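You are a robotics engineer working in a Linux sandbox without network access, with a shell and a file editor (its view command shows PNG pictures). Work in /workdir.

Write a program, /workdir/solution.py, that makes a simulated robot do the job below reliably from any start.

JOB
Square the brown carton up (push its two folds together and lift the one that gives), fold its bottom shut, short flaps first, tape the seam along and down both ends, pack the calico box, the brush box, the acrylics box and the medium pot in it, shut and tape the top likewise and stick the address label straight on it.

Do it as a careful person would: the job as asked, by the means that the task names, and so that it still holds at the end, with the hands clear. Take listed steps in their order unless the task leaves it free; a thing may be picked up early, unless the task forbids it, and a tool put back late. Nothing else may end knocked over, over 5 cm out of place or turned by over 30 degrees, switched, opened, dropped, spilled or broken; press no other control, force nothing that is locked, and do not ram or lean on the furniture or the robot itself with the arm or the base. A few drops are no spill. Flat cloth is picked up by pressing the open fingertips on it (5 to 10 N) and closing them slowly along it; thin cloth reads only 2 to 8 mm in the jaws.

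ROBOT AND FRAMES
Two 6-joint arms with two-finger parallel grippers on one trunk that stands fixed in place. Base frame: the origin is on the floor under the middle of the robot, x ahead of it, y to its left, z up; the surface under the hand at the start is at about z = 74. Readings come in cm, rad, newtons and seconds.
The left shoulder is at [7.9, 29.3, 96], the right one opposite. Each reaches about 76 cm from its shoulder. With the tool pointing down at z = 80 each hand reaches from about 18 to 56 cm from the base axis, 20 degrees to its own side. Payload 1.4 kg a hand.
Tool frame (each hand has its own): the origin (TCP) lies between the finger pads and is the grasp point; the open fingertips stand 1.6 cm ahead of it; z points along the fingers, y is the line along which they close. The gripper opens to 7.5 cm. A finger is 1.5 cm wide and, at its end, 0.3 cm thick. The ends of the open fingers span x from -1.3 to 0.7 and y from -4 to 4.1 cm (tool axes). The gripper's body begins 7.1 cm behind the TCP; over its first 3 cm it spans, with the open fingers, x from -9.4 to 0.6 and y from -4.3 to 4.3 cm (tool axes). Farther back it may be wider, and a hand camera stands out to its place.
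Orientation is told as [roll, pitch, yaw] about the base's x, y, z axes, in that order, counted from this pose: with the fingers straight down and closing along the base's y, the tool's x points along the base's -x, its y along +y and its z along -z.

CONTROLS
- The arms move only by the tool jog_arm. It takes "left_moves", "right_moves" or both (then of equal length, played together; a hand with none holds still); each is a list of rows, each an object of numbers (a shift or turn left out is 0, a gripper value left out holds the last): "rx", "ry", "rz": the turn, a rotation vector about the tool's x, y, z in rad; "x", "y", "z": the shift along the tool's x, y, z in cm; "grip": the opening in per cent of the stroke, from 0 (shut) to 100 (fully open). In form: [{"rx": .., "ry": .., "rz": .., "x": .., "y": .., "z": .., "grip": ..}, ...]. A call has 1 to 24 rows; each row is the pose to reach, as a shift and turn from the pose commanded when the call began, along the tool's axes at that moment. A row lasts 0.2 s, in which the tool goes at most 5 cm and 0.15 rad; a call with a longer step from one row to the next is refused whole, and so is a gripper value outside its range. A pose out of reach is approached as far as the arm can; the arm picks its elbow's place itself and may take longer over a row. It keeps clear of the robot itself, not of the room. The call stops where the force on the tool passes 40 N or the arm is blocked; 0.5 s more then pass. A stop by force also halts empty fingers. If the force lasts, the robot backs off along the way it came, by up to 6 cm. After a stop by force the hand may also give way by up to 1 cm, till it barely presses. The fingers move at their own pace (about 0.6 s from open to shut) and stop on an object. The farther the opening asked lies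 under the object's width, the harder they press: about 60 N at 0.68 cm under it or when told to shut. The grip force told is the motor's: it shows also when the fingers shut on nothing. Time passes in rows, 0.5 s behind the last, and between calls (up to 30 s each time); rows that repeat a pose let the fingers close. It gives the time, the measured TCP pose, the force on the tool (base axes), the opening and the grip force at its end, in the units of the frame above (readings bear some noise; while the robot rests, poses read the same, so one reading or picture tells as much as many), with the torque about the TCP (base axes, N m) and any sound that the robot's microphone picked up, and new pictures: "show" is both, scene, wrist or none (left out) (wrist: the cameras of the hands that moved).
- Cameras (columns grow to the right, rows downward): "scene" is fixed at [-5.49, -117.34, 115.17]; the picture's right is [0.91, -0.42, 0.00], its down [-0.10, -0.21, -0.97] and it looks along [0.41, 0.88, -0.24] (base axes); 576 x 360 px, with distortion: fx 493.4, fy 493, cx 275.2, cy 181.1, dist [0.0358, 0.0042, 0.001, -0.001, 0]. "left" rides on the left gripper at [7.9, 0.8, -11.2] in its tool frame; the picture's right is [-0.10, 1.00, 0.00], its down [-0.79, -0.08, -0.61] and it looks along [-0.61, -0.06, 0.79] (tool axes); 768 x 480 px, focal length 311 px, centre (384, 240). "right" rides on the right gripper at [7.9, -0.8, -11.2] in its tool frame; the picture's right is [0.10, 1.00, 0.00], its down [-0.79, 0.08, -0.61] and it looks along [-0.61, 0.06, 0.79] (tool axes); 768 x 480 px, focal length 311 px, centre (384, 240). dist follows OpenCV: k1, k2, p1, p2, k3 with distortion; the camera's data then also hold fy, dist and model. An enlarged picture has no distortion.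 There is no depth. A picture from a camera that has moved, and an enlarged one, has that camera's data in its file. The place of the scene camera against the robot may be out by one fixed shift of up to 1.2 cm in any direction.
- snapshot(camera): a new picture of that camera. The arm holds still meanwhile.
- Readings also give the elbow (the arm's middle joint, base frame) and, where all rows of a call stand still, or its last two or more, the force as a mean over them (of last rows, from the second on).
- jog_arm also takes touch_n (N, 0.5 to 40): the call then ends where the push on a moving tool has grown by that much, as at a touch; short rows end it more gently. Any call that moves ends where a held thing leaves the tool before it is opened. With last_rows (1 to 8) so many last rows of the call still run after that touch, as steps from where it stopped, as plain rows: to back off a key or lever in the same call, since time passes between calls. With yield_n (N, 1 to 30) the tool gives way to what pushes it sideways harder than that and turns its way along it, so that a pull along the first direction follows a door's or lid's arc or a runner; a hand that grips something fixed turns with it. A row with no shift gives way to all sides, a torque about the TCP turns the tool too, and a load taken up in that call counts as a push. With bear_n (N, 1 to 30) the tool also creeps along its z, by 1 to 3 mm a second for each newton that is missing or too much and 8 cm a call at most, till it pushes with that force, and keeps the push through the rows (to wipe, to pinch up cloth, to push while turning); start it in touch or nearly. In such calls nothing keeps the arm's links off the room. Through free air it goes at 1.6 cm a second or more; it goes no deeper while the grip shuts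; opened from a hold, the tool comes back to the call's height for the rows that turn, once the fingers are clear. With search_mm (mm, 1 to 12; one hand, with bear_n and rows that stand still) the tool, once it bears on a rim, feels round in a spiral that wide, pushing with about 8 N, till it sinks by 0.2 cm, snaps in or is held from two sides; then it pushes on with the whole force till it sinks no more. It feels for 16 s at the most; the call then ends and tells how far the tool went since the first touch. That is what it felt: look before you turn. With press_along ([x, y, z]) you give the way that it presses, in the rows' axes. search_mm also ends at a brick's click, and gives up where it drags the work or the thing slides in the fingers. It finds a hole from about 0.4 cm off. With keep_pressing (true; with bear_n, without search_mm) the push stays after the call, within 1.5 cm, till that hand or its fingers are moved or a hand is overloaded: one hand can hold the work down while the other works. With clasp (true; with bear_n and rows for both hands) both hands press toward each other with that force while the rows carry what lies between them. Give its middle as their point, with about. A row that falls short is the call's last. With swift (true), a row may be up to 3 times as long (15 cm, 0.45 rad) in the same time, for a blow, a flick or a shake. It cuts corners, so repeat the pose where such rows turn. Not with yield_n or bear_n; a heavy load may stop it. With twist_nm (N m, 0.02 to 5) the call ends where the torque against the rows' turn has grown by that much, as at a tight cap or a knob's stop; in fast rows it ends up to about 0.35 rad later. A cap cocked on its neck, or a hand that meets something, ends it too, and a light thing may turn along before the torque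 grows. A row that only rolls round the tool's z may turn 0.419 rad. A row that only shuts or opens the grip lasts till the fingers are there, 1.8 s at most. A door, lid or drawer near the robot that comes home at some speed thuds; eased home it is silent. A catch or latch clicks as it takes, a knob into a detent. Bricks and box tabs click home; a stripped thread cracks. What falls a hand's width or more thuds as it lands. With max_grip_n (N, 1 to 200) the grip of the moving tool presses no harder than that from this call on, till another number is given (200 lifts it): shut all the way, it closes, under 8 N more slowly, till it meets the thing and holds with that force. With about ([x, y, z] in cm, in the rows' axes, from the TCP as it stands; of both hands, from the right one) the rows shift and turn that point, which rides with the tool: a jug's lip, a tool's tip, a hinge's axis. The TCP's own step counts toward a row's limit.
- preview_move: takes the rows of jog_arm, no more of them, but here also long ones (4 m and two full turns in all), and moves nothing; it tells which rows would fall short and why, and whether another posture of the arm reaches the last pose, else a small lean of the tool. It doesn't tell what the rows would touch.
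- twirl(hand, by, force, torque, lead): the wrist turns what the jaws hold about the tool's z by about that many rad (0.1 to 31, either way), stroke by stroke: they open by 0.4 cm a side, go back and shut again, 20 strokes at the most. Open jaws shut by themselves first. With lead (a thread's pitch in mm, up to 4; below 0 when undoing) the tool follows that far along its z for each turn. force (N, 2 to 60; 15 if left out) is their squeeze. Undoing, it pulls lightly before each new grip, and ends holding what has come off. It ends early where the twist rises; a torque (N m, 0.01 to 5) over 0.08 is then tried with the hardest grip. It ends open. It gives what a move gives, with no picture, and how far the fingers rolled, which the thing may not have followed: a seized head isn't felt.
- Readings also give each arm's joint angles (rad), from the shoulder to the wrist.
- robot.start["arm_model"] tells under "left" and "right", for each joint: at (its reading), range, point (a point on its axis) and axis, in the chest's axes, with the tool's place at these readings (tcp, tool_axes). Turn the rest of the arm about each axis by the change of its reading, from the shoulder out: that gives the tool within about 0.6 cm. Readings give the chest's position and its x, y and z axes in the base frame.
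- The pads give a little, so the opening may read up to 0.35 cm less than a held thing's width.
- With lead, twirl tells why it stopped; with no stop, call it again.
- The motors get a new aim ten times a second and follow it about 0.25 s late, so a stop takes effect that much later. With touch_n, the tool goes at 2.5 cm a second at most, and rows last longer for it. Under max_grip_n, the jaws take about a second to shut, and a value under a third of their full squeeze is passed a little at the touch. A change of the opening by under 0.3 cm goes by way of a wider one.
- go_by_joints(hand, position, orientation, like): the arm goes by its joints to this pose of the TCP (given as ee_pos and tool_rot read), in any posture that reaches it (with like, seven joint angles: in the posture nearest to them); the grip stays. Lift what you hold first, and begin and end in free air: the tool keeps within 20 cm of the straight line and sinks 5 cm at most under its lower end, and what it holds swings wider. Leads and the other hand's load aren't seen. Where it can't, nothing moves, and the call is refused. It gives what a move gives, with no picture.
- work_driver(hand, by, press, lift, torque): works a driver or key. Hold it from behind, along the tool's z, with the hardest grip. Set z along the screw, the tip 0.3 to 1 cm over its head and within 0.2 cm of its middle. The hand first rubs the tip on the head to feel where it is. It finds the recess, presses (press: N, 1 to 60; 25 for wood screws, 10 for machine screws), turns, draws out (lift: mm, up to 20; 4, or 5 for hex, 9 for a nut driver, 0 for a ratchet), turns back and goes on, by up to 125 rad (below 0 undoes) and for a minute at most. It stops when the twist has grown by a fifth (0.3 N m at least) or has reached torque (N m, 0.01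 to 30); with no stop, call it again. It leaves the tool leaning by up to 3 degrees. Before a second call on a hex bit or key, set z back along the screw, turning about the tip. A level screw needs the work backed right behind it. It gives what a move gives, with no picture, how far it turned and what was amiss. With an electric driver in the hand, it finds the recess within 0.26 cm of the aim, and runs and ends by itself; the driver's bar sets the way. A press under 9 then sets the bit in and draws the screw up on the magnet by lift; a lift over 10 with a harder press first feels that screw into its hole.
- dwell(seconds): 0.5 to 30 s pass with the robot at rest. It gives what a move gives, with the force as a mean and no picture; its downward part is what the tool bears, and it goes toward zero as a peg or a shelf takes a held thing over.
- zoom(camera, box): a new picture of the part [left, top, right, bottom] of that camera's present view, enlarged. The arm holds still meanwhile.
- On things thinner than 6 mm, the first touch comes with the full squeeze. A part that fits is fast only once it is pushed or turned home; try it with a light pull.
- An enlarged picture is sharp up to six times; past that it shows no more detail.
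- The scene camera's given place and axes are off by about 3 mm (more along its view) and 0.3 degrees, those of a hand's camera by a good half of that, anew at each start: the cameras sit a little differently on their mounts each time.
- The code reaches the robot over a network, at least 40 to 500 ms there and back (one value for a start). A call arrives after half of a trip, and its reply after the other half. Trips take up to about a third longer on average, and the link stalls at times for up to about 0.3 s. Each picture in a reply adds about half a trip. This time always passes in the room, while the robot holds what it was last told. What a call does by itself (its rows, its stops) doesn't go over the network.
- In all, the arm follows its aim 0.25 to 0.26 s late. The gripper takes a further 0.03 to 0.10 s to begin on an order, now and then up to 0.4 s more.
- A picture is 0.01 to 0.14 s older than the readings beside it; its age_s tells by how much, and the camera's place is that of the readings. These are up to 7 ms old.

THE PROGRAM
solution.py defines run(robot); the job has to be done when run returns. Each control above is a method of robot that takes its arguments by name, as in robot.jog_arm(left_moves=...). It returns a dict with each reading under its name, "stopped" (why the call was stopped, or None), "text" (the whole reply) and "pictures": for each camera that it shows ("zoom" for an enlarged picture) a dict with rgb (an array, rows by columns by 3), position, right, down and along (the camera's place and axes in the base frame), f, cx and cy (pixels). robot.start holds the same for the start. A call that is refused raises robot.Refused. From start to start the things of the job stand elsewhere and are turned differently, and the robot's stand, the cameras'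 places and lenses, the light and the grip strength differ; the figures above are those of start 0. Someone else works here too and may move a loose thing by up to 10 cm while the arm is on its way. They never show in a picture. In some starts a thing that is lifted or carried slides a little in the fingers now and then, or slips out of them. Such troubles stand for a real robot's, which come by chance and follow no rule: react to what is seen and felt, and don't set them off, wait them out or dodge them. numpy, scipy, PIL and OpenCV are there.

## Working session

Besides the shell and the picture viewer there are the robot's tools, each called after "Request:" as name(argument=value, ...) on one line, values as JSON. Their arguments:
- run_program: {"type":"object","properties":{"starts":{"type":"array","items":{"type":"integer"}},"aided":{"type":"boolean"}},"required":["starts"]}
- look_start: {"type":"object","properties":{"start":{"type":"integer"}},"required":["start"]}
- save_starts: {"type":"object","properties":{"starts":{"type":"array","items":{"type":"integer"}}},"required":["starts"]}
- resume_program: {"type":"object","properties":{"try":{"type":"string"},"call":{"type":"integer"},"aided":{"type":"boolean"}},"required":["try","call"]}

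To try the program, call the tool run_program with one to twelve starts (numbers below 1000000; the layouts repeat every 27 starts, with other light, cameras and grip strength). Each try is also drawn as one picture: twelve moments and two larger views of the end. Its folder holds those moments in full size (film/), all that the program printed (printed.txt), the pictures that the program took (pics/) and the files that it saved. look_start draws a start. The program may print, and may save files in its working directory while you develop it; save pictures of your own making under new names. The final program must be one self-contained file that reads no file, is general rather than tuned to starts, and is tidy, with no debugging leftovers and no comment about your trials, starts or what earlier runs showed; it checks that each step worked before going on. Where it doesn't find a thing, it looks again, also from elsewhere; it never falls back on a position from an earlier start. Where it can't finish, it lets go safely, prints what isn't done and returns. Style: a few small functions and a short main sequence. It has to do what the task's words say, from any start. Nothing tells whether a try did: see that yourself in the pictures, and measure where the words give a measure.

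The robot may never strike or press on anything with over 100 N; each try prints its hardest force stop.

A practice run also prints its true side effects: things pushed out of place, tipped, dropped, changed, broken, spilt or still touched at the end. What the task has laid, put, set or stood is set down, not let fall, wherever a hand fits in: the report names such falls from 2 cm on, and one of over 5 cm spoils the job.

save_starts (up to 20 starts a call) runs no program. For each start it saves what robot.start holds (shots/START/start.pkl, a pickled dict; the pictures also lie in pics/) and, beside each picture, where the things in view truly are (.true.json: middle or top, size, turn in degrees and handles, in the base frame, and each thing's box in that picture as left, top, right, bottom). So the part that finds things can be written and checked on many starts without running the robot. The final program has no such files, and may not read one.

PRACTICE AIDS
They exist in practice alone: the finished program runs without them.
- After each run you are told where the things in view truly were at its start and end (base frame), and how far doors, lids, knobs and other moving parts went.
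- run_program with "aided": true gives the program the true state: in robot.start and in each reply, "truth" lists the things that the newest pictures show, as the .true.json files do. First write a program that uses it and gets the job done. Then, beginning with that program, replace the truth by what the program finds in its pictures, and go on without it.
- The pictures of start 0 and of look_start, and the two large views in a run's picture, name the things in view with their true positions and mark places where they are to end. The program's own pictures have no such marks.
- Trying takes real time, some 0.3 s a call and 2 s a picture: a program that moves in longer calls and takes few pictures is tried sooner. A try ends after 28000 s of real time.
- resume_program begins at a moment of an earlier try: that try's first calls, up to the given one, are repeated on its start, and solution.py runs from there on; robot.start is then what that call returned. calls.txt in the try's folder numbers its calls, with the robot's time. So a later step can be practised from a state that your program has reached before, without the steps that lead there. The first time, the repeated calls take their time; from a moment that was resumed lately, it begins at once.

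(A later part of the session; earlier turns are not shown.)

Request:
run_program(starts=[24,25,10,43,42,32,49,33], aided=true)

```text
start 24: the program ran to its end; ended at 849 s after 399 calls; force stops 0; side effects: none; picture: runs/109_start24/film.png
truly, at the start (base frame, cm): brown carton middle [53.8, -16.2, 74.2], turned -85.0 degrees; calico box middle [40.3, -0.6, 75.8], turned 12.0 degrees; brown carton inside top [49.6, -16.6, 81.8], turned -85.0 degrees; brush box middle [39.9, 4.5, 75.0], turned 8.0 degrees; acrylics box middle [43.7, 22.1, 75.7], turned 93.0 degrees; medium pot middle [28.4, 12.0, 75.9], turned -133.0 degrees; address label middle [54.6, 11.4, 81.5], turned -97.0 degrees; brown carton left bottom flap middle [45.3, -13.4, 74.8], turned to 0.0 degrees (shut 90.0, open 0.0); brown carton front bottom flap middle [45.2, -16.9, 74.2], turned to 0.0 degrees (shut 90.0, open 0.0); brown carton back bottom flap middle [46.4, -31.8, 75.1], turned to 0.0 degrees (shut 90.0, open 0.0); label feeder middle [58.4, 10.9, 77.7], turned -97.0 degrees; brown carton left wall middle [53.5, -12.7, 74.8], turned to 2.0 degrees (shut 90.0, open 0.0); brown carton right bottom flap middle [47.1, -35.3, 74.4], turned to -0.0 degrees (shut 90.0, open 0.0); brown carton back wall middle [55.0, -31.1, 75.1], turned to 178.0 degrees (shut 90.0, open 0.0); used round brush middle [20.6, 50.2, 84.1], turned -45.0 degrees; used flat brush middle [21.6, 50.6, 84.6], turned -45.0 degrees
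truly, at the end (base frame, cm): brown carton middle [40.3, -21.0, 89.5], turned -41.0 degrees; calico box middle [29.4, 20.0, 75.8], turned 11.0 degrees; brush box middle [39.8, 4.5, 75.0], turned 7.0 degrees; acrylics box middle [43.7, 22.1, 75.7], turned 93.0 degrees; medium pot middle [28.4, 12.0, 75.9], turned -133.0 degrees; address label middle [54.6, 11.4, 81.5], turned -97.0 degrees; brown carton right top flap middle [43.4, -34.5, 81.9], turned to -0.0 degrees (shut 90.0, open 0.0); brown carton left wall middle [31.7, -13.7, 81.8], turned to 90.0 degrees (shut 90.0, open 0.0); brown carton left top flap middle [26.4, -20.0, 81.8], turned to 0.0 degrees (shut 90.0, open 0.0); brown carton right wall middle [48.8, -28.2, 81.8], turned to 90.0 degrees (shut 90.0, open 0.0); brown carton left bottom flap middle [37.5, -12.8, 81.8], turned to 89.9 degrees (shut 90.0, open 0.0); brown carton front bottom flap middle [43.4, -17.3, 85.7], turned to 90.2 degrees (shut 90.0, open 0.0); red tape gun middle [57.7, -49.6, 76.9], turned 41.0 degrees; brown carton front top flap middle [34.7, -27.5, 89.5], turned to 1.0 degrees (shut 90.0, open 0.0); brown carton back bottom flap middle [43.4, -17.3, 78.0], turned to 90.2 degrees (shut 90.0, open 0.0); brown carton back top flap middle [34.6, -27.5, 74.3], turned to 1.3 degrees (shut 90.0, open 0.0)
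truly, parts that move: brown carton left bottom flap turns from 90 (shut) to 0 (open) degrees: 0 at the start, 0 to 105.7 on the way, 89.9 at the end; brown carton front bottom flap turns from 90 (shut) to 0 (open) degrees: 0 at the start, 0 to 90.3 on the way, 90.2 at the end; brown carton back bottom flap turns from 90 (shut) to 0 (open) degrees: 0 at the start, 0 to 90.3 on the way, 90.2 at the end; brown carton left wall turns from 90 (shut) to 0 (open) degrees: 2 at the start, 2 to 135 on the way, 90 at the end; brown carton right bottom flap turns from 90 (shut) to 0 (open) degrees: -0 at the start, -0 to 112.3 on the way, 89.9 at the end; brown carton back wall turns from 90 (shut) to 0 (open) degrees: 178 at the start, 45 to 178 on the way, 90 at the end; brown carton left top flap turns from 90 (shut) to 0 (open) degrees: 0 at the start, 0 to 0 on the way, 0 at the end; brown carton front top flap turns from 90 (shut) to 0 (open) degrees: 0 at the start, -0.9 to 5.9 on the way, 1 at the end

start 25: the program ran to its end; ended at 1229 s after 530 calls; force stops 0; side effects: none; picture: runs/109_start25/film.png
truly, at the start (base frame, cm): brown carton middle [48.7, -12.6, 74.2], turned -87.0 degrees; calico box middle [36.6, 0.4, 75.8], turned 16.0 degrees; brown carton inside top [44.5, -12.9, 81.8], turned -87.0 degrees; brush box middle [36.8, 6.3, 75.0], turned 11.0 degrees; acrylics box middle [27.7, 18.4, 75.7], turned -111.0 degrees; medium pot middle [46.3, 25.9, 75.9], turned 19.0 degrees; address label middle [53.1, 14.5, 81.5], turned -98.0 degrees; brown carton left bottom flap middle [40.2, -9.6, 74.8], turned to 0.0 degrees (shut 90.0, open 0.0); brown carton front bottom flap middle [40.0, -13.1, 74.2], turned to 0.0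 degrees (shut 90.0, open 0.0); brown carton left wall middle [48.5, -9.1, 74.8], turned to 2.0 degrees (shut 90.0, open 0.0); brown carton back bottom flap middle [40.9, -28.1, 75.1], turned to 0.0 degrees (shut 90.0, open 0.0); label feeder middle [56.9, 14.0, 77.7], turned -98.0 degrees; brown carton right bottom flap middle [41.5, -31.6, 74.4], turned to -0.0 degrees (shut 90.0, open 0.0); brown carton back wall middle [49.5, -27.6, 75.1], turned to 178.0 degrees (shut 90.0, open 0.0); brown carton left top flap middle [56.7, -8.6, 74.8], turned to 0.0 degrees (shut 90.0, open 0.0); brown carton front top flap middle [57.3, -12.1, 74.2], turned to 0.0 degrees (shut 90.0, open 0.0)
truly, at the end (base frame, cm): brown carton middle [53.2, -11.2, 79.0], turned -41.0 degrees; address label middle [49.1, -12.3, 84.0], turned -130.0 degrees; brown carton back top flap middle [45.6, -19.9, 83.8], turned to 90.0 degrees (shut 90.0, open 0.0); brown carton back wall middle [43.1, -22.7, 79.0], turned to 90.2 degrees (shut 90.0, open 0.0); brown brush pot middle [16.3, 55.9, 80.2], turned -45.0 degrees; brown carton right top flap middle [53.7, -21.8, 83.4], turned to 90.0 degrees (shut 90.0, open 0.0); brown carton front top flap middle [50.7, -14.0, 83.8], turned to 90.3 degrees (shut 90.0, open 0.0); brown carton left wall middle [39.7, -9.6, 79.0], turned to 89.8 degrees (shut 90.0, open 0.0); brown carton right wall middle [56.6, -24.3, 79.0], turned to 89.8 degrees (shut 90.0, open 0.0)
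truly, parts that move: brown carton left bottom flap turns from 90 (shut) to 0 (open) degrees: 0 at the start, 0 to 106.4 on the way, 89.7 at the end; brown carton front bottom flap turns from 90 (shut) to 0 (open) degrees: 0 at the start, 0 to 90.3 on the way, 90 at the end; brown carton left wall turns from 90 (shut) to 0 (open) degrees: 2 at the start, 2 to 135 on the way, 89.8 at the end; brown carton back bottom flap turns from 90 (shut) to 0 (open) degrees: 0 at the start, 0 to 90.3 on the way, 90 at the end; brown carton right bottom flap turns from 90 (shut) to 0 (open) degrees: -0 at the start, -0 to 113 on the way, 89.7 at the end; brown carton back wall turns from 90 (shut) to 0 (open) degrees: 178 at the start, 45 to 178 on the way, 90.2 at the end; brown carton left top flap turns from 90 (shut) to 0 (open) degrees: 0 at the start, 0 to 107.7 on the way, 90 at the end; brown carton front top flap turns from 90 (shut) to 0 (open) degrees: 0 at the start, -1.3 to 90.3 on the way, 90.3 at the end

start 10: the program ran to its end; ended at 1019 s after 370 calls; force stops 0; side effects: kit brushes is still touched; picture: runs/109_start10/film.png
truly, at the start (base frame, cm): brown carton middle [49.7, -22.2, 74.2], turned -78.0 degrees; calico box middle [43.6, -5.1, 75.8], turned 3.0 degrees; brown carton inside top [45.6, -23.0, 81.8], turned -78.0 degrees; brush box middle [44.4, 0.4, 75.0], turned 13.0 degrees; acrylics box middle [33.1, 7.5, 75.7], turned 5.0 degrees; medium pot middle [53.3, 13.7, 75.9], turned 61.0 degrees; address label middle [60.4, 4.8, 81.5], turned -70.0 degrees; brown carton left bottom flap middle [41.0, -20.4, 74.8], turned to 0.0 degrees (shut 90.0, open 0.0); brown carton front bottom flap middle [41.3, -23.9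, 74.2], turned to 0.0 degrees (shut 90.0, open 0.0); brown carton left wall middle [49.0, -18.7, 74.8], turned to 2.0 degrees (shut 90.0, open 0.0); brown carton back bottom flap middle [44.3, -38.6, 75.1], turned to 0.0 degrees (shut 90.0, open 0.0); brown carton right bottom flap middle [45.4, -42.0, 74.4], turned to -0.0 degrees (shut 90.0, open 0.0); brown carton left top flap middle [57.1, -17.1, 74.8], turned to 0.0 degrees (shut 90.0, open 0.0); brown carton back wall middle [52.7, -36.9, 75.1], turned to 178.0 degrees (shut 90.0, open 0.0); brown carton front top flap middle [58.2, -20.4, 74.2], turned to 0.0 degrees (shut 90.0, open 0.0); label feeder middle [64.0, 6.1, 77.7], turned -70.0 degrees
truly, at the end (base frame, cm): brown carton middle [52.4, -10.6, 79.0], turned -41.0 degrees; calico box middle [43.5, 2.5, 75.8], turned 26.0 degrees; brush box middle [36.8, -0.8, 78.5], turned 32.0 degrees; acrylics box middle [32.4, 8.2, 75.7], turned 9.0 degrees; address label middle [60.4, 4.8, 81.5], turned -70.0 degrees; brown carton left wall middle [38.8, -9.0, 79.0], turned to 90.7 degrees (shut 90.0, open 0.0); brown carton left top flap middle [38.8, -9.0, 87.2], turned to 0.0 degrees (shut 90.0, open 0.0); brown carton front top flap middle [52.4, -10.6, 87.6], turned to -0.6 degrees (shut 90.0, open 0.0); brown carton back bottom flap middle [44.6, -19.2, 74.2], turned to 90.1 degrees (shut 90.0, open 0.0); brown carton back wall middle [42.1, -22.0, 79.0], turned to 89.3 degrees (shut 90.0, open 0.0); brown carton back top flap middle [42.1, -22.0, 87.6], turned to 0.8 degrees (shut 90.0, open 0.0); label feeder middle [64.0, 6.1, 77.7], turned -70.0 degrees; brown carton right wall middle [55.6, -23.7, 79.0], turned to 90.7 degrees (shut 90.0, open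 0.0); brown carton right top flap middle [55.7, -23.7, 87.2], turned to -0.0 degrees (shut 90.0, open 0.0); red tape gun middle [58.1, -48.7, 76.9], turned 42.0 degrees
truly, parts that move: brown carton left bottom flap turns from 90 (shut) to 0 (open) degrees: 0 at the start, 0 to 114 on the way, 89.8 at the end; brown carton front bottom flap turns from 90 (shut) to 0 (open) degrees: 0 at the start, -0.1 to 90.3 on the way, 90.1 at the end; brown carton left wall turns from 90 (shut) to 0 (open) degrees: 2 at the start, 2 to 135 on the way, 90.7 at the end; brown carton back bottom flap turns from 90 (shut) to 0 (open) degrees: 0 at the start, -2.5 to 90.3 on the way, 90.1 at the end; brown carton right bottom flap turns from 90 (shut) to 0 (open) degrees: -0 at the start, -0 to 120.3 on the way, 89.8 at the end; brown carton left top flap turns from 90 (shut) to 0 (open) degrees: 0 at the start, 0 to 0 on the way, 0 at the end; brown carton back wall turns from 90 (shut) to 0 (open) degrees: 178 at the start, 45 to 178 on the way, 89.3 at the end; brown carton front top flap turns from 90 (shut) to 0 (open) degrees: 0 at the start, -0.8 to 6.1 on the way, -0.6 at the end

start 43: the program ran to its end; ended at 1646 s after 681 calls; force stops 1, the hardest at 40 N; side effects: none; picture: runs/109_start43/film.png
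truly, at the start (base frame, cm): brown carton middle [47.9, -12.0, 74.2], turned -74.0 degrees; calico box middle [39.8, 4.5, 75.8], turned 20.0 degrees; brown carton inside top [43.8, -13.2, 81.8], turned -74.0 degrees; brush box middle [38.9, 25.7, 75.0], turned -47.0 degrees; acrylics box middle [34.2, 15.8, 75.7], turned 18.0 degrees; medium pot middle [27.4, 26.7, 75.9], turned 160.0 degrees; address label middle [53.3, 22.9, 81.5], turned -71.0 degrees; brown carton left bottom flap middle [39.0, -10.9, 74.8], turned to 0.0 degrees (shut 90.0, open 0.0); brown carton front bottom flap middle [39.6, -14.4, 74.2], turned to 0.0 degrees (shut 90.0, open 0.0); brown carton left wall middle [46.9, -8.7, 74.8], turned to 2.0 degrees (shut 90.0, open 0.0); label feeder middle [56.9, 24.1, 77.7], turned -71.0 degrees; brown carton back bottom flap middle [43.7, -28.8, 75.1], turned to 0.0 degrees (shut 90.0, open 0.0); brown carton right bottom flap middle [45.1, -32.1, 74.4], turned to -0.0 degrees (shut 90.0, open 0.0); brown carton left top flap middle [54.8, -6.4, 74.8], turned to 0.0 degrees (shut 90.0, open 0.0); brown carton back wall middle [52.0, -26.4, 75.1], turned to 178.0 degrees (shut 90.0, open 0.0); brown carton front top flap middle [56.2, -9.7, 74.2], turned to 0.0 degrees (shut 90.0, open 0.0)
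truly, at the end (base frame, cm): brown carton middle [55.0, -12.0, 79.0], turned -40.0 degrees; address label middle [53.3, 22.9, 81.5], turned -71.0 degrees; brown carton left top flap middle [44.3, -13.1, 83.4], turned to 89.8 degrees (shut 90.0, open 0.0); brown carton left wall middle [41.4, -10.6, 79.0], turned to 90.6 degrees (shut 90.0, open 0.0); brown carton front top flap middle [52.5, -14.9, 83.8], turned to 90.1 degrees (shut 90.0, open 0.0); brown carton back top flap middle [47.4, -20.7, 83.8], turned to 89.9 degrees (shut 90.0, open 0.0); brown carton back wall middle [45.0, -23.6, 79.0], turned to 89.4 degrees (shut 90.0, open 0.0); brown carton back bottom flap middle [47.4, -20.7, 74.2], turned to 90.0 degrees (shut 90.0, open 0.0); brown carton right top flap middle [55.6, -22.5, 83.4], turned to 89.8 degrees (shut 90.0, open 0.0); label feeder middle [56.9, 24.1, 77.7], turned -71.0 degrees; brown carton right wall middle [58.5, -25.0, 79.0], turned to 90.6 degrees (shut 90.0, open 0.0)
truly, parts that move: brown carton left bottom flap turns from 90 (shut) to 0 (open) degrees: 0 at the start, 0 to 114.9 on the way, 89.7 at the end; brown carton front bottom flap turns from 90 (shut) to 0 (open) degrees: 0 at the start, 0 to 90.3 on the way, 90 at the end; brown carton left wall turns from 90 (shut) to 0 (open) degrees: 2 at the start, 2 to 135 on the way, 90.6 at the end; brown carton back bottom flap turns from 90 (shut) to 0 (open) degrees: 0 at the start, -1.3 to 90 on the way, 90 at the end; brown carton right bottom flap turns from 90 (shut) to 0 (open) degrees: -0 at the start, -0 to 116 on the way, 89.7 at the end; brown carton left top flap turns from 90 (shut) to 0 (open) degrees: 0 at the start, -1.5 to 100.3 on the way, 89.8 at the end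; brown carton back wall turns from 90 (shut) to 0 (open) degrees: 178 at the start, 45 to 178 on the way, 89.4 at the end; brown carton front top flap turns from 90 (shut) to 0 (open) degrees: 0 at the start, -1.5 to 90.3 on the way, 90.1 at the end

start 42: the program ran to its end; ended at 1251 s after 542 calls; force stops 0; side effects: none; picture: runs/109_start42/film.png
truly, at the start (base frame, cm): brown carton middle [48.3, -6.8, 74.2], turned -78.0 degrees; calico box middle [36.6, 11.3, 75.8], turned 3.0 degrees; brown carton inside top [44.2, -7.7, 81.8], turned -78.0 degrees; brush box middle [36.8, 19.6, 75.0], turned 37.0 degrees; acrylics box middle [28.2, 30.4, 75.7], turned 1.0 degrees; medium pot middle [50.7, 33.6, 75.9], turned -124.0 degrees; address label middle [57.5, 22.1, 81.5], turned -77.0 degrees; used flat brush middle [21.5, 64.7, 84.6], turned -45.0 degrees; used round brush middle [20.5, 64.4, 84.1], turned -45.0 degrees; used filbert brush middle [21.7, 65.9, 83.6], turned -45.0 degrees; brown brush pot middle [19.8, 66.5, 80.2], turned -45.0 degrees; brown carton left bottom flap middle [39.5, -5.1, 74.8], turned to 0.0 degrees (shut 90.0, open 0.0); brown carton front bottom flap middle [39.9, -8.6, 74.2], turned to 0.0 degrees (shut 90.0, open 0.0); brown carton back bottom flap middle [43.0, -23.3, 75.1], turned to 0.0 degrees (shut 90.0, open 0.0); brown carton left wall middle [47.6, -3.4, 74.8], turned to 2.0 degrees (shut 90.0, open 0.0); brown carton right bottom flap middle [44.1, -26.6, 74.4], turned to -0.0 degrees (shut 90.0, open 0.0)
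truly, at the end (base frame, cm): brown carton middle [53.2, -10.8, 79.0], turned -40.0 degrees; address label middle [50.2, -11.7, 84.0], turned -129.0 degrees; brown carton back top flap middle [45.8, -19.7, 83.8], turned to 89.9 degrees (shut 90.0, open 0.0); brown carton back wall middle [43.3, -22.6, 79.0], turned to 90.5 degrees (shut 90.0, open 0.0); used round brush middle [20.5, 64.4, 84.1], turned -45.0 degrees; used flat brush middle [21.5, 64.7, 84.6], turned -45.0 degrees; brown carton left top flap middle [42.6, -12.0, 83.4], turned to 89.8 degrees (shut 90.0, open 0.0); used filbert brush middle [21.7, 65.9, 83.6], turned -45.0 degrees; brown carton right top flap middle [53.9, -21.5, 83.4], turned to 89.8 degrees (shut 90.0, open 0.0); brown carton back bottom flap middle [45.8, -19.7, 74.2], turned to 90.0 degrees (shut 90.0, open 0.0); brown carton front top flap middle [50.7, -13.7, 83.8], turned to 90.1 degrees (shut 90.0, open 0.0); brown carton left wall middle [39.7, -9.5, 79.0], turned to 89.5 degrees (shut 90.0, open 0.0); brown brush pot middle [19.8, 66.5, 80.2], turned -45.0 degrees; brown carton right wall middle [56.8, -24.0, 79.0], turned to 89.5 degrees (shut 90.0, open 0.0)
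truly, parts that move: brown carton left bottom flap turns from 90 (shut) to 0 (open) degrees: 0 at the start, 0 to 115 on the way, 89.7 at the end; brown carton front bottom flap turns from 90 (shut) to 0 (open) degrees: 0 at the start, 0 to 90.3 on the way, 90 at the end; brown carton back bottom flap turns from 90 (shut) to 0 (open) degrees: 0 at the start, -1 to 90.2 on the way, 90 at the end; brown carton left wall turns from 90 (shut) to 0 (open) degrees: 2 at the start, 2 to 135 on the way, 89.5 at the end; brown carton right bottom flap turns from 90 (shut) to 0 (open) degrees: -0 at the start, -0 to 119.2 on the way, 89.7 at the end; brown carton back wall turns from 90 (shut) to 0 (open) degrees: 178 at the start, 45 to 178 on the way, 90.5 at the end; brown carton right wall turns from 90 (shut) to 0 (open) degrees: 2 at the start, 2 to 135 on the way, 89.5 at the end; brown carton left top flap turns from 90 (shut) to 0 (open) degrees: 0 at the start, 0 to 108.1 on the way, 89.8 at the end

start 32: the program ran to its end; ended at 1419 s after 622 calls; force stops 0; side effects: none; picture: runs/109_start32/film.png
truly, at the start (base frame, cm): brown carton middle [48.1, -15.1, 74.2], turned -98.0 degrees; calico box middle [38.9, 2.8, 75.8], turned 17.0 degrees; brown carton inside top [44.0, -14.4, 81.8], turned -98.0 degrees; brush box middle [35.1, 10.3, 75.0], turned 32.0 degrees; acrylics box middle [24.5, 15.7, 75.7], turned 147.0 degrees; medium pot middle [43.8, 19.9, 75.9], turned 64.0 degrees; address label middle [55.2, 11.0, 81.5], turned -77.0 degrees; used flat brush middle [18.0, 54.1, 84.6], turned -45.0 degrees; used round brush middle [17.0, 53.8, 84.1], turned -45.0 degrees; used filbert brush middle [18.2, 55.3, 83.6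], turned -45.0 degrees; brown carton back bottom flap middle [37.4, -28.6, 75.1], turned to 0.0 degrees (shut 90.0, open 0.0); brown brush pot middle [16.3, 55.9, 80.2], turned -45.0 degrees; brown carton front bottom flap middle [39.6, -13.8, 74.2], turned to 0.0 degrees (shut 90.0, open 0.0); brown carton right bottom flap middle [37.3, -32.2, 74.4], turned to -0.0 degrees (shut 90.0, open 0.0); brown carton left bottom flap middle [40.5, -10.4, 74.8], turned to 0.0 degrees (shut 90.0, open 0.0); brown carton back wall middle [45.9, -29.9, 75.1], turned to 178.0 degrees (shut 90.0, open 0.0)
truly, at the end (base frame, cm): brown carton middle [53.1, -10.7, 79.0], turned -39.0 degrees; address label middle [49.2, -11.8, 84.0], turned -129.0 degrees; used round brush middle [17.0, 53.8, 84.1], turned -45.0 degrees; used flat brush middle [18.0, 54.1, 84.6], turned -45.0 degrees; used filbert brush middle [18.2, 55.3, 83.6], turned -45.0 degrees; brown carton back top flap middle [45.5, -19.5, 83.8], turned to 89.9 degrees (shut 90.0, open 0.0); brown carton back wall middle [43.1, -22.4, 79.0], turned to 88.9 degrees (shut 90.0, open 0.0); brown brush pot middle [16.3, 55.9, 80.2], turned -45.0 degrees; brown carton left top flap middle [42.4, -12.0, 83.4], turned to 89.7 degrees (shut 90.0, open 0.0); brown carton right top flap middle [53.9, -21.2, 83.4], turned to 89.7 degrees (shut 90.0, open 0.0); brown carton front top flap middle [50.7, -13.7, 83.8], turned to 90.0 degrees (shut 90.0, open 0.0); brown carton back bottom flap middle [45.5, -19.5, 74.2], turned to 90.0 degrees (shut 90.0, open 0.0); brown carton left wall middle [39.5, -9.5, 79.0], turned to 91.1 degrees (shut 90.0, open 0.0); brown carton right wall middle [56.8, -23.7, 79.0], turned to 91.1 degrees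 (shut 90.0, open 0.0)
truly, parts that move: brown carton back bottom flap turns from 90 (shut) to 0 (open) degrees: 0 at the start, -1.3 to 90 on the way, 90 at the end; brown carton front bottom flap turns from 90 (shut) to 0 (open) degrees: 0 at the start, 0 to 90.3 on the way, 90 at the end; brown carton right bottom flap turns from 90 (shut) to 0 (open) degrees: -0 at the start, -0 to 117.4 on the way, 89.7 at the end; brown carton left bottom flap turns from 90 (shut) to 0 (open) degrees: 0 at the start, 0 to 109 on the way, 89.7 at the end; brown carton back wall turns from 90 (shut) to 0 (open) degrees: 178 at the start, 45 to 178 on the way, 88.9 at the end; brown carton left wall turns from 90 (shut) to 0 (open) degrees: 2 at the start, 2 to 135 on the way, 91.1 at the end; brown carton left top flap turns from 90 (shut) to 0 (open) degrees: 0 at the start, 0 to 105 on the way, 89.7 at the end; brown carton front top flap turns from 90 (shut) to 0 (open) degrees: 0 at the start, -1.3 to 90 on the way, 90 at the end

start 49: the program ran to its end; ended at 1857 s after 714 calls; force stops 0; side effects: none; picture: runs/109_start49/film.png
truly, at the start (base frame, cm): calico box middle [40.2, 3.9, 75.8], turned 16.0 degrees; brown carton inside top [43.8, -13.2, 81.8], turned -74.0 degrees; brush box middle [38.2, 10.7, 75.0], turned 16.0 degrees; acrylics box middle [27.9, 18.3, 75.7], turned -150.0 degrees; medium pot middle [46.8, 27.6, 75.9], turned 43.0 degrees; address label middle [56.1, 14.7, 81.5], turned -74.0 degrees; used round brush middle [20.6, 57.3, 84.1], turned -45.0 degrees; used flat brush middle [21.6, 57.6, 84.6], turned -45.0 degrees; used filbert brush middle [21.7, 58.8, 83.6], turned -45.0 degrees; brown carton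 left bottom flap middle [39.0, -11.0, 74.8], turned to 0.0 degrees (shut 90.0, open 0.0); brown carton front bottom flap middle [39.6, -14.4, 74.2], turned to 0.0 degrees (shut 90.0, open 0.0); brown brush pot middle [19.8, 59.4, 80.2], turned -45.0 degrees; brown carton left wall middle [46.9, -8.7, 74.8], turned to 2.0 degrees (shut 90.0, open 0.0); brown carton back bottom flap middle [43.7, -28.8, 75.1], turned to 0.0 degrees (shut 90.0, open 0.0); brown carton right bottom flap middle [45.1, -32.1, 74.4], turned to -0.0 degrees (shut 90.0, open 0.0); brown carton back wall middle [52.0, -26.5, 75.1], turned to 178.0 degrees (shut 90.0, open 0.0)
truly, at the end (base frame, cm): brown carton middle [54.5, -11.2, 79.0], turned -36.0 degrees; address label middle [51.2, -12.8, 84.0], turned -123.0 degrees; used flat brush middle [21.6, 57.6, 84.6], turned -45.0 degrees; used filbert brush middle [21.7, 58.8, 83.6], turned -45.0 degrees; brown carton back top flap middle [47.6, -20.5, 83.8], turned to 89.7 degrees (shut 90.0, open 0.0); brown carton back wall middle [45.3, -23.6, 79.0], turned to 89.8 degrees (shut 90.0, open 0.0); brown carton left top flap middle [43.9, -13.1, 83.4], turned to 89.7 degrees (shut 90.0, open 0.0); brown brush pot middle [19.8, 59.4, 80.2], turned -45.0 degrees; brown carton right top flap middle [55.8, -21.7, 83.4], turned to 89.7 degrees (shut 90.0, open 0.0); brown carton front top flap middle [52.2, -14.3, 83.8], turned to 90.0 degrees (shut 90.0, open 0.0); brown carton left wall middle [40.9, -10.8, 79.0], turned to 90.2 degrees (shut 90.0, open 0.0); brown carton back bottom flap middle [47.6, -20.5, 74.2], turned to 90.0 degrees (shut 90.0, open 0.0); brown carton right wall middle [58.9, -24.0, 79.0], turned to 90.2 degrees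 (shut 90.0, open 0.0); red tape gun middle [60.4, -48.8, 76.9], turned 28.0 degrees
truly, parts that move: brown carton left bottom flap turns from 90 (shut) to 0 (open) degrees: 0 at the start, 0 to 109.9 on the way, 89.7 at the end; brown carton front bottom flap turns from 90 (shut) to 0 (open) degrees: 0 at the start, -0.5 to 90.3 on the way, 90 at the end; brown carton left wall turns from 90 (shut) to 0 (open) degrees: 2 at the start, 2 to 135 on the way, 90.2 at the end; brown carton back bottom flap turns from 90 (shut) to 0 (open) degrees: 0 at the start, -1.3 to 90.2 on the way, 90 at the end; brown carton right bottom flap turns from 90 (shut) to 0 (open) degrees: -0 at the start, -0 to 113.4 on the way, 89.7 at the end; brown carton back wall turns from 90 (shut) to 0 (open) degrees: 178 at the start, 45 to 178 on the way, 89.8 at the end; brown carton left top flap turns from 90 (shut) to 0 (open) degrees: 0 at the start, 0 to 108.4 on the way, 89.7 at the end; brown carton front top flap turns from 90 (shut) to 0 (open) degrees: 0 at the start, -1.3 to 90.1 on the way, 90 at the end

start 33: the program ran to its end; ended at 860 s after 425 calls; force stops 0; side effects: none; picture: runs/109_start33/film.png
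truly, at the start (base frame, cm): brown carton middle [54.5, -20.2, 74.2], turned -84.0 degrees; calico box middle [46.1, -2.7, 75.8], turned 11.0 degrees; brown carton inside top [50.3, -20.7, 81.8], turned -84.0 degrees; brush box middle [45.2, 1.6, 75.0], turned 8.0 degrees; acrylics box middle [37.4, 19.0, 75.7], turned 53.0 degrees; medium pot middle [41.9, 12.9, 75.9], turned -42.0 degrees; address label middle [58.1, 16.0, 81.5], turned -54.0 degrees; brown carton left bottom flap middle [45.9, -17.7, 74.8], turned to 0.0 degrees (shut 90.0, open 0.0); brown carton front bottom flap middle [45.9, -21.2, 74.2], turned to 0.0 degrees (shut 90.0, open 0.0); brown carton back bottom flap middle [47.6, -36.1, 75.1], turned to 0.0 degrees (shut 90.0, open 0.0); brown carton left wall middle [54.1, -16.7, 74.8], turned to 2.0 degrees (shut 90.0, open 0.0); brown carton right bottom flap middle [48.4, -39.5, 74.4], turned to -0.0 degrees (shut 90.0, open 0.0); label feeder middle [61.2, 18.3, 77.7], turned -54.0 degrees; brown carton back wall middle [56.2, -35.1, 75.1], turned to 178.0 degrees (shut 90.0, open 0.0); brown carton right wall middle [56.6, -38.6, 74.4], turned to 2.0 degrees (shut 90.0, open 0.0); brown carton left top flap middle [62.3, -15.8, 74.8], turned to 0.0 degrees (shut 90.0, open 0.0)
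truly, at the end (base frame, cm): brown carton middle [39.9, -20.1, 89.5], turned -40.0 degrees; calico box middle [47.3, 20.2, 75.8], turned 102.0 degrees; brush box middle [58.5, 5.8, 75.0], turned -21.0 degrees; acrylics box middle [37.4, 19.0, 75.7], turned 53.0 degrees; medium pot middle [41.9, 12.9, 75.9], turned -42.0 degrees; address label middle [58.1, 16.0, 81.5], turned -54.0 degrees; brown carton right top flap middle [43.1, -33.5, 81.9], turned to -0.0 degrees (shut 90.0, open 0.0); brown carton left wall middle [31.3, -12.8, 81.9], turned to 90.9 degrees (shut 90.0, open 0.0); brown carton right wall middle [48.4, -27.2, 81.8], turned to 90.9 degrees (shut 90.0, open 0.0); brown carton left top flap middle [26.0, -19.1, 81.9], turned to 0.0 degrees (shut 90.0, open 0.0); brown carton left bottom flap middle [37.0, -11.9, 81.8], turned to 89.9 degrees (shut 90.0, open 0.0); brown carton front bottom flap middle [43.0, -16.4, 85.7], turned to 90.2 degrees (shut 90.0, open 0.0); brown carton front top flap middle [34.4, -26.7, 89.5], turned to 1.0 degrees (shut 90.0, open 0.0); brown carton back bottom flap middle [42.8, -16.2, 78.0], turned to 90.2 degrees (shut 90.0, open 0.0); red tape gun middle [60.9, -46.4, 76.9], turned 37.0 degrees; brown carton back top flap middle [34.2, -26.5, 74.2], turned to 0.7 degrees (shut 90.0, open 0.0)
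truly, parts that move: brown carton left bottom flap turns from 90 (shut) to 0 (open) degrees: 0 at the start, 0 to 109.9 on the way, 89.9 at the end; brown carton front bottom flap turns from 90 (shut) to 0 (open) degrees: 0 at the start, -0.1 to 90.3 on the way, 90.2 at the end; brown carton back bottom flap turns from 90 (shut) to 0 (open) degrees: 0 at the start, -1.2 to 90.3 on the way, 90.2 at the end; brown carton left wall turns from 90 (shut) to 0 (open) degrees: 2 at the start, 2 to 135 on the way, 90.9 at the end; brown carton right bottom flap turns from 90 (shut) to 0 (open) degrees: -0 at the start, -0 to 114.6 on the way, 89.9 at the end; brown carton back wall turns from 90 (shut) to 0 (open) degrees: 178 at the start, 45 to 178 on the way, 89.1 at the end; brown carton right wall turns from 90 (shut) to 0 (open) degrees: 2 at the start, 2 to 135 on the way, 90.9 at the end; brown carton left top flap turns from 90 (shut) to 0 (open) degrees: 0 at the start, 0 to 0 on the way, 0 at the end
```

```bash
cd /workdir && ./ms 109
```

```text
## runs/109_start10
Mishap: the brush box is not in the fingers.
   at [44] make_room>set_aside>carry>put_down>swing>send>_check>check_load
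   [219] !! stopped in row 4 (left hand): blocked
tape 57,55,55,55,54,54,55,56,57,55,57,65,14,12,12,60,61,56
strip True 12,4,8,9,13,11,15,19,9
Mishap: the calico box is not in the fingers.
   at [293] pack_goods>pack>take>_check>check_load
Mishap: the brush box does not come down.
   at [316] pack_goods>pack>bring_near>carry>put_down
Mishap: the brush box does not come down.
   at [344] pack_goods>pack>bring_near>carry>put_down
Mishap: the brush box does not come down.
   at [369] pack_goods>pack>bring_near>carry>put_down
EXC Abort() experiment:2016 > steps:2014 > persevere:1809 > note_mishap:1943
end 370 calls 1018 s real 920 cpu 75
## runs/109_start24
Mishap: the right flap does not stay over the short ones.
   at [126] close_carton>crease_right_flap
tape 53,50,53,50,50,52,53,50,52,51,46,37,14,12,12,54,49,46
   [252] !! left meet the robot's body; short by 3.4 cm
   (+9)
Mishap: out of reach, approached as far as the arm can: row 1 (row 1: the arm would meet the robot's body; short by 2.5 cm.
   at [281] stand_carton>lift_carton>travel>swing
   [291] !! left meet the robot's body; short by 1.9 cm
   (+9)
Mishap: out of reach, approached as far as the arm can: row 1 (row 1: the arm would meet the robot's body; short by 2.1 cm.
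   at [320] stand_carton>lift_carton>travel>swing
   [330] !! left meet the robot's body; short by 1.8 cm
   (+9)
Mishap: out of reach, approached as far as the arm can: row 1 (row 1: the arm would meet the robot's body; short by 2.1 cm.
   at [359] stand_carton>lift_carton>travel>swing
   [369] !! left meet the robot's body; short by 1.8 cm
   (+9)
Mishap: out of reach, approached as far as the arm can: row 1 (row 1: the arm would meet the robot's body; short by 2.0 cm.
   at [398] stand_carton>lift_carton>travel>swing
EXC Abort() experiment:2016 > steps:2014 > persevere:1809 > note_mishap:1943
end 399 calls 849 s real 728 cpu 55
## runs/109_start25
[181] find tape g FAILED s0.58 58.8,-49.1,41.9  err .1,.2,.9 
tape 59,59,59,58,56,54,54,52,52,57,58,56,14,10,10,43,44,45
[423] find tape g FAILED s0.54 58.5,-49.1,41.6  err -.3,.2,.6 
   [453] !! stopped in row 4 (left hand): blocked
tape 59,58,57,58,56,56,54,55,57,57,58,25,16,16,16,30,27,28
[482] find stuck  FAILED s0.38 49.3,-13.0,-40.2  err -3.8,-27.5,-32.2 
label False -1.5,4.0 0.0
label True -2.5,4.0 0.3
end 530 calls 1229 s real 1161 cpu 65
## runs/109_start32
   [179] !! left meet the other arm; short by 1.6 cm / the left forearm leant on something, up to 5 N
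   [181] !! left meet the other arm; short by 1.4 cm
   (+3)
tape 1,1,2,1,1,40,60,60,61,58,66,67,15,13,12,45,37,44
Mishap: the tape does not cover the seam and both ends.
   at [211] close_carton
tape 55,57,54,54,53,53,54,54,55,64,70,59,12,12,12,55,51,47
tape 59,57,53,53,53,52,52,51,51,52,52,47,14,14,16,34,33,34
[578] find stuck  FAILED s0.11 49.5,-12.4,-38.3  err -5.7,-23.4,-51.3 
label False -1.5,4.0 0.0
label True -2.4,4.3 -0.1
end 622 calls 1419 s real 1338 cpu 78
## runs/109_start33
tape 51,52,50,49,50,49,50,49,49,48,62,47,17,17,17,72,72,72
   [239] !! left meet the robot's body; short by 0.9 cm
   (+9)
Mishap: out of reach, approached as far as the arm can: row 1 (row 1: the arm would meet the robot's body; short by 2.4 cm.
   at [268] stand_carton>lift_carton>travel>swing
   [278] !! left meet the robot's body; short by 1.3 cm
   (+9)
Mishap: out of reach, approached as far as the arm can: row 1 (row 1: the arm would meet the robot's body; short by 2.0 cm.
   at [307] stand_carton>lift_carton>travel>swing
   [317] !! left meet the robot's body; short by 1.4 cm
   (+9)
Mishap: out of reach, approached as far as the arm can: row 1 (row 1: the arm would meet the robot's body; short by 1.7 cm.
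   at [346] stand_carton>lift_carton>travel>swing
   [356] !! left meet the robot's body; short by 1.6 cm
   (+9)
Mishap: out of reach, approached as far as the arm can: row 1 (row 1: the arm would meet the robot's body; short by 2.0 cm.
   at [385] stand_carton>lift_carton>travel>swing
   [395] !! left meet the robot's body; short by 1.5 cm
   (+9)
Mishap: out of reach, approached as far as the arm can: row 1 (row 1: the arm would meet the robot's body; short by 1.6 cm.
   at [424] stand_carton>lift_carton>travel>swing
EXC Abort() experiment:2016 > steps:2014 > persevere:1809 > note_mishap:1943
end 425 calls 859 s real 737 cpu 49
## runs/109_start42
Mishap: the flaps are not held shut.
   at [113] close_carton>fold_long_flaps>held_shut
tape 60,60,60,58,57,56,54,54,60,70,52,40,13,11,11,77,73,69
tape 59,61,61,59,60,59,58,56,56,55,56,60,13,14,12,43,35,36
[494] find stuck  FAILED s0.00 50.1,-12.9,-39.4  err -7.4,-35.0,-52.4 
label False -1.5,4.0 0.0
label True -2.0,4.9 0.9
end 542 calls 1251 s real 1143 cpu 73
## runs/109_start43
   [31] !! stopped in row 9 (left hand): the force on the tool passed its limit at 40 N
Mishap: stopped in row 9 (left hand): the force on the tool passed its limit at 40 N (the readings are from after the stop); the c
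   at [31] square_up>push_folds>touch_folds>move
[151] find tape g FAILED s0.29 57.3,-50.1,36.1  err -3.8,.2,1.1 
tape 20,25,23,26,41,40,48,38,30,27,22,22,1,1,0,1,2,2
Mishap: the tape does not cover the seam and both ends.
   at [176] close_carton
tape 47,47,45,45,45,46,47,47,48,47,46,47,19,18,16,67,61,60
   [320] !! the right forearm leant on something, up to 5 N
   (+1)
tape 50,47,47,48,48,45,46,48,49,50,50,51,22,23,25,2,1,41
Mishap: the tape does not cover the seam and both ends.
   at [524] close_carton
   [579] !! stopped in row 4 (left hand): blocked
tape 51,48,50,49,46,44,46,49,50,50,51,51,21,22,24,1,1,17
Mishap: the tape does not cover the seam and both ends.
   at [601] close_carton
   [651] !! stopped in row 4 (left hand): blocked
tape 49,49,48,46,46,46,47,49,49,50,51,52,22,22,23,1,1,19
Mishap: the tape does not cover the seam and both ends.
   at [680] close_carton
EXC Abort() experiment:2016 > steps:2014 > persevere:1809 > note_mishap:1943
end 681 calls 1646 s real 1562 cpu 104
## runs/109_start49
[111] find carton FAILED s0.57 45.6,-15.9,-46.5,91.2 90,90,90,90 err .1,-.1,-.1,.5 91 F 90 88 90 90
[124] find tape g FAILED s0.50 61.2,-48.8,26.4  err -.2,-.3,-1.6 
tape 64,41,1,1,2,1,1,1,2,2,4,55,11,14,12,48,44,45
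Mishap: the tape does not cover the seam and both ends.
   at [176] close_carton
[212] find tape g FAILED s0.52 60.6,-48.4,29.1  err -.3,0,.1 
tape 64,39,1,1,1,1,1,2,15,53,51,45,12,12,13,59,53,51
Mishap: the tape does not cover the seam and both ends.
   at [269] close_carton
[306] find tape g FAILED s0.43 60.3,-48.4,28.8  err -.5,.1,-.2 
tape 61,40,1,1,1,1,1,1,11,51,49,46,11,11,11,54,49,45
Mishap: the tape does not cover the seam and both ends.
   at [362] close_carton
[399] find tape g FAILED s0.51 60.2,-48.4,28.8  err -.3,.2,-.2 
tape 60,63,61,56,56,52,54,52,52,51,49,47,12,11,15,49,42,47
[627] find tape g FAILED s0.53 59.9,-48.8,28.5  err -.4,-.2,.5 
   [655] !! stopped in row 4 (left hand): blocked
tape 60,60,60,57,55,55,56,54,52,50,52,20,11,10,11,25,26,24
[684] find stuck  FAILED s0.48 51.0,-13.3,-35.2  err -5.1,-28.0,-51.2 
label False -1.5,4.0 0.0
label True -2.0,4.4 2.2
end 714 calls 1857 s real 1785 cpu 103
```

```bash
cd /workdir && python3 tools/t_roll.py runs/109_start{49,43,32} | cut -c1-330; python3 tools/t_roll.py runs/109_start{25,42,10,24,33} | sed -E 's/\/[-0-9]+//g' | cut -c1-200; for d in runs/10[389]_start*; do echo -n "${d:5} "; sed -n '/checkpoint bottom/,$p' $d/out.txt | grep -E 'clasp|down' | head -2 | sed 's/\[[0-9]*\]//; s/ W.*//' | tr '\n' ' '; echo; done | grep clasp
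```

```text
109_start49 
  13:-1.0/-1 13:-1.0/-1 13:-1.1/-1 13:-0.9/-0r 13:-0.9/-0r 10:-1.2/-0r 7:-1.3/-0 6:-1.4/-1 -1:-1.5/-2/1s -1:-1.5/-2/1 -6:-1.4/-3/-1 -7:-1.4/-3/-1 -7:-1.2/-2/-2 -8:-1.3/-3/-1 -9:-1.3/-3/-1 -9:-1.2/-1/-1 -13:-1.4/4/-3r -13:-0.9/1/-8r 
  13:-0.9/-1 12:-0.9/-1 13:-1.2/-1rr 13:-1.2/-1 10:0.0/1r 7:-1.4/-0rr 7:-1.3/-0 6:-1.6/-1 6:-1.4/-1 -1:-1.4/-1/-2 -1:-1.4/-1/-2 -1:-1.5/-1/-2 -5:-1.5/-3/-2s -6:-1.3/-2/-3 -7:-1.5/-2/-4 -7:-1.4/-3/-2 -8:-1.4/-2/-3 -9:-1.4/-0/-2 -13:-1.0/5/-4r -13:-0.2/4/-8r 
  13:-0.8/-0 13:-0.9/-0 13:-1.1/-0r 13:-1.1/-0 10:-0.5/1 7:-1.0/1rr 7:-0.9/1 6:-1.1/1 -1:-1.4/-0/-1 -1:-1.3/-0/-2 -1:-1.4/-0/-3 -6:-1.5/-2/-2s -6:-1.2/-1/-2 -7:-1.3/-1/-3 -8:-1.5/-2/-3 -8:-1.3/-2/-2 -9:-1.3/1/-2 -13:-1.0/5/-3r -13:-0.1/5/-5r 
  13:-0.6/-0 13:-0.8/-0 13:-1.1/-0rr 13:-1.1/-0 10:-0.2/1r 7:-0.8/1rr 7:-0.7/1 6:-0.7/1 -2:-0.7/-0/-0rr -6:-0.2/-0/-0rr -7:-0.3/-0/-1 -9:-0.4/-0/-1r -9:-0.4/-0/-1 -13:-0.5/5/-4r -13:0.6/3/-6r -13:0.6/2/-6 
  13:-0.3/-0r 13:-0.4/-0r 12:-1.0/-1sr 13:-1.1/-1r 13:-1.0/-1 10:-0.2/1 7:-1.3/0r 7:-1.2/-0 6:-0.9/-0r -1:-0.8/-0/-0rr -1:-0.8/-0/-0 -6:-0.8/-1/0rr -6:-0.8/-1/0 -6:-0.9/-1/-0 -8:-0.7/-1/-0r -8:-0.8/-1/-0 -13:-1.0/6/-3r -13:-0.4/5/-4rsr
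109_start43 
  12:5.0/13 
  12:1.4/4 13:0.8/4r 9:1.6/4r 6:1.1/4r -2:0.8/4/2rrr -3:0.8/4/4 -2:1.0/4/3 -8:-0.2/2/4rr -9:0.1/1/4r -13:0.1/10/4r -13:0.1/8/1 -12:1.1/9/0r -13:1.4/9/1 
  13:-0.2/-0r 12:-1.5/-1srr 12:-1.3/-1 8:-0.7/-0r 5:-0.9/-0rr 5:-0.8/-0r 6:-0.7/-0 5:-0.7/-0 -3:-1.0/-1/1rrr -3:-0.3/0/2 -3:-0.4/0/2 -2:-0.4/0/3 -8:-1.7/-1/1 -8:-1.0/-1/1r -10:-1.1/-2/1r -9:-4.1/5/-4 
  12:-0.6/-0r 12:-1.6/-1r 12:-0.7/-0r 8:-0.9/0r 5:-0.9/0r 5:-0.8/0 -3:-1.1/-1/1rrr -2:-0.7/-1/2 -3:-0.5/-0/-0 -2:-0.5/0/2 -8:-1.5/-1/1 -8:-0.7/-1/1r -10:-1.1/-2/1r -8:-4.3/5/-5s 
  13:-0.2/1r 13:-0.9/-0r 8:-1.3/-1r 6:-1.3/-1 -2:-0.7/-1/1rrr -7:-0.7/-1/1r -9:-0.6/-2/1r -9:-0.7/-2/1 -9:-0.7/-1/-0r -12:-1.0/8/-0r -12:-0.0/11/-1 -12:0.8/13/-1 -12:1.6/15/-0 -11:2.5/16/2 -12:5.7/17/9 -13:4.1/13/5
109_start32 
  13:-0.7/-0 13:-0.9/-0rr 13:-0.9/-0 10:-1.2/0r 7:-0.9/1rr 7:-0.9/1 5:-0.9/1r -1:-1.2/1/1rr -2:-1.3/1/-0 -6:-1.3/0/0 -7:-1.4/-0/-1 -7:-1.4/-0/-1 -8:-1.5/-1/-0 -8:-1.5/-1/-1 -9:-1.5/1/-0s -13:-1.2/7/0r -13:-0.3/9/0r 
  13:-0.1/-0 13:-0.1/-0 12:-0.5/-0 12:-0.7/-0rr 12:-0.7/-0 10:-0.8/0 7:-0.4/1r -2:-0.7/1/-0rr -2:-0.8/1/-1 -7:-0.8/0/1rr -7:-0.9/-0/-0 -7:-0.9/-0/-0 -9:-0.8/-0/-0r -9:-0.8/0/0r -13:-0.9/6/-4r -13:0.0/3/-8r 
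  12:-0.6/-0r 12:-0.6/-0 13:-0.7/-0 12:-0.9/-0srr 12:-0.9/-0 12:-0.9/-0 10:-0.3/1r 7:-1.0/1rr 6:-1.1/1 5:-1.0/1r -1:-0.9/1/-2rr -2:-0.9/1/-1 -2:-0.9/1/-2r -7:-0.9/0/1r -9:-1.0/-0/-1r -9:-1.1/-0/-1 -9:-1.1/-0/-1 -13:-1.1/8/1r -13:-1.0/7/-2r
109_start25 
  13:-0.7 13:-0.6r 13:-0.7r 13:-0.6 10:0.0r 6:-0.5r 7:-0.6 6:-0.5r -2:-0.6rr -2:-0.6 -7:-0.3rr -7:-0.4 -9:-0.5r -9:-0.7r -13:-1.0r -13:-0.4r 
  13:-0.5r 13:-0.5sr 13:-1.1r 13:-1.2 13:-0.9r 10:-0.3r 7:-0.7rr 6:-0.8 5:-0.9r -2:-1.0rr -2:-0.9 -6:-0.9rr -7:-0.8 -7:-0.9 -9:-0.9r -9:-1.0 -12:-1.0r -12:-0.8 -12:-1.0rsr
109_start42 
  13:0.1 13:0.1 13:-0.6 13:-0.7r 13:-0.6 10:-0.1 7:-0.5r 6:-0.4 5:-0.5r -1:-0.8rr -1:-0.8 -2:-0.8r -7:-0.8r -8:-0.7r -9:-0.8 -9:-0.6 -13:-0.9r -13:0.2r 
  13:-0.1r 13:-0.6 13:-0.6 13:-0.7sr 13:-0.7 10:0.2r 7:-0.9r 7:-1.0 5:-0.7r -1:-0.6rr -7:-0.8rr -7:-0.8 -8:-0.8r -9:-0.8 -9:-0.8 -12:-0.8r -12:-0.9rsr
109_start10 
  13:0.7 13:0.7r 12:0.0r 12:0.2 10:0.2r 7:0.1rr 6:-0.1 6:-0.1r -2:-0.8rrr -2:-0.7 -2:-0.8 -7:-0.5rr -9:-0.6 -9:-0.6r -10:-0.7 -13:-1.1r -13:0.1 -13:0.0r
109_start24 
  12:-0.3 13:-1.0rr 13:-1.1 10:-0.5r 7:-1.0rr 6:-0.9 6:-0.8 -1:-0.8rr -2:-0.8 -6:-1.0rr -7:-1.1 -8:-1.2r -9:-1.1 -13:-1.0r -13:-0.9r
109_start33 
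  13:-0.2 13:-1.2rr 13:-0.5 10:-0.7r 7:-0.6rr 6:-0.7 6:-0.5 -1:-1.2rr -2:-1.2 -2:-1.1r -7:-0.9r -7:-0.9 -9:-0.6r -9:-0.8 -13:-1.4r -13:-0.5r
103_start12  clasp l d.1,.5,.2 F6,-1,0 r d-.2,-.1,.1 F-6,-0,1 | C-.3,.1 y-0   down l d.1,.2,0 F7,-0,-0 r d-.2,-.4,.1 F-6,-0,1 | C-.2,.0 y-1 t178  
103_start24  clasp l d.0,.1,.5 F6,-0,-0 r d-.2,-.1,.1 F-6,-0,-0 | C-.2,.2 y-0  down l d-.3,-.3,.2 F8,-1,-1 r d-.6,-.2,-.2 F-6,-0,-0 | C-.4,-.4 y-1 t179  
108_start10  clasp l d.0,.5,.0 F7,-0,-0 r d.1,-.4,.2 F-7,0,0 | C-.1,.2 y1  down l d0,.5,.7 F8,-1,-2 r d-.1,.2,.8 F-5,1,-0 | C-.2,-1.7 y0 t125  
108_start24  clasp l d-.4,.5,.1 F8,-1,-0 r d.4,-.1,.6 F-7,0,-0 | C-.6,.4 y-3   down l d.1,-.2,.8 F8,-1,-1 r d.1,.0,.4 F-6,0,1 | C.1,-1.2 y6 t177  
108_start25  clasp l d-.1,.1,-.3 F6,-1,0 r d-.3,-.4,-1.2 F-7,-1,2 | C-.3,0 y-0  down l d-.4,-.3,.2 F8,-1,0 r d-.6,-.4,.1 F-6,1,0 | C-.7,.5 y-0 t179  
109_start10  clasp l d-.1,.6,.2 F9,-0,-0 r d.2,-.7,.1 F-7,1,-1 | C-.2,.4 y-1  down l d.3,1.0,.9 F9,-2,-1 r d.3,-.1,1.2 F-6,0,-1 | C.1,-1.5 y-0 t129  
109_start24  clasp l d.1,.1,.1 F6,-0,-0 r d-.4,-.4,.1 F-6,1,-0 | C-.2,.2 y0  down l d.2,.1,1.8 F12,-3,-3 r d0,.6,1.8 F-6,-0,-3 | C.0,-1.4 y1 t150  
109_start25  clasp l d-.1,.2,.0 F6,-0,0 r d-.2,-.7,-1.1 F-7,-1,1 | C-.3,0 y-0  down l d-.4,-.3,-.3 F8,-1,-0 r d-.6,-.8,.1 F-6,1,-0 | C-.7,.2 y0 t180  
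109_start32  clasp l d.1,.1,.2 F6,-0,1 r d-.2,.2,-.7 F-6,-0,-1 | C-.1,.1 y-1  down l d-.1,0,-.1 F8,-1,0 r d-.4,.1,-.7 F-6,0,-0 | C-.4,.4 y2 t180  
109_start33  clasp l d.1,.5,.2 F5,-1,1 r d0,-.3,.6 F-6,1,-1 | C0,.2 y-0  down l d.3,.2,2.0 F12,-3,-4 r d.1,.7,1.4 F-6,-1,-3 | C.3,-1.1 y1 t151  
109_start42  clasp l d-.2,.3,.1 F8,-0,-0 r d.4,-.5,.5 F-6,1,-1 | C-.4,-.1 y-1   down l d.1,-.3,1.0 F8,-1,-2 r d.1,-.1,.3 F-6,0,-0 | C0,-.7 y3 t167  
109_start43  clasp l d0,.2,.2 F8,-0,0 r d.2,-.7,-.9 F-7,-0,-0 | C-.3,-.3 y-1  down l d-.4,.1,-.1 F7,-0,1 r d-.4,-.5,-.2 F-4,0,-2 | C-.7,.6 y2 t180  
109_start49  clasp l d0,.6,-.2 F5,-1,1 r d.2,-.4,-.3 F-6,0,0 | C0,.1 y-0   down l d-.4,-.2,-.1 F8,-1,-1 r d-.4,-.5,.3 F-6,0,-1 | C-.3,.2 y-2 t179  
```

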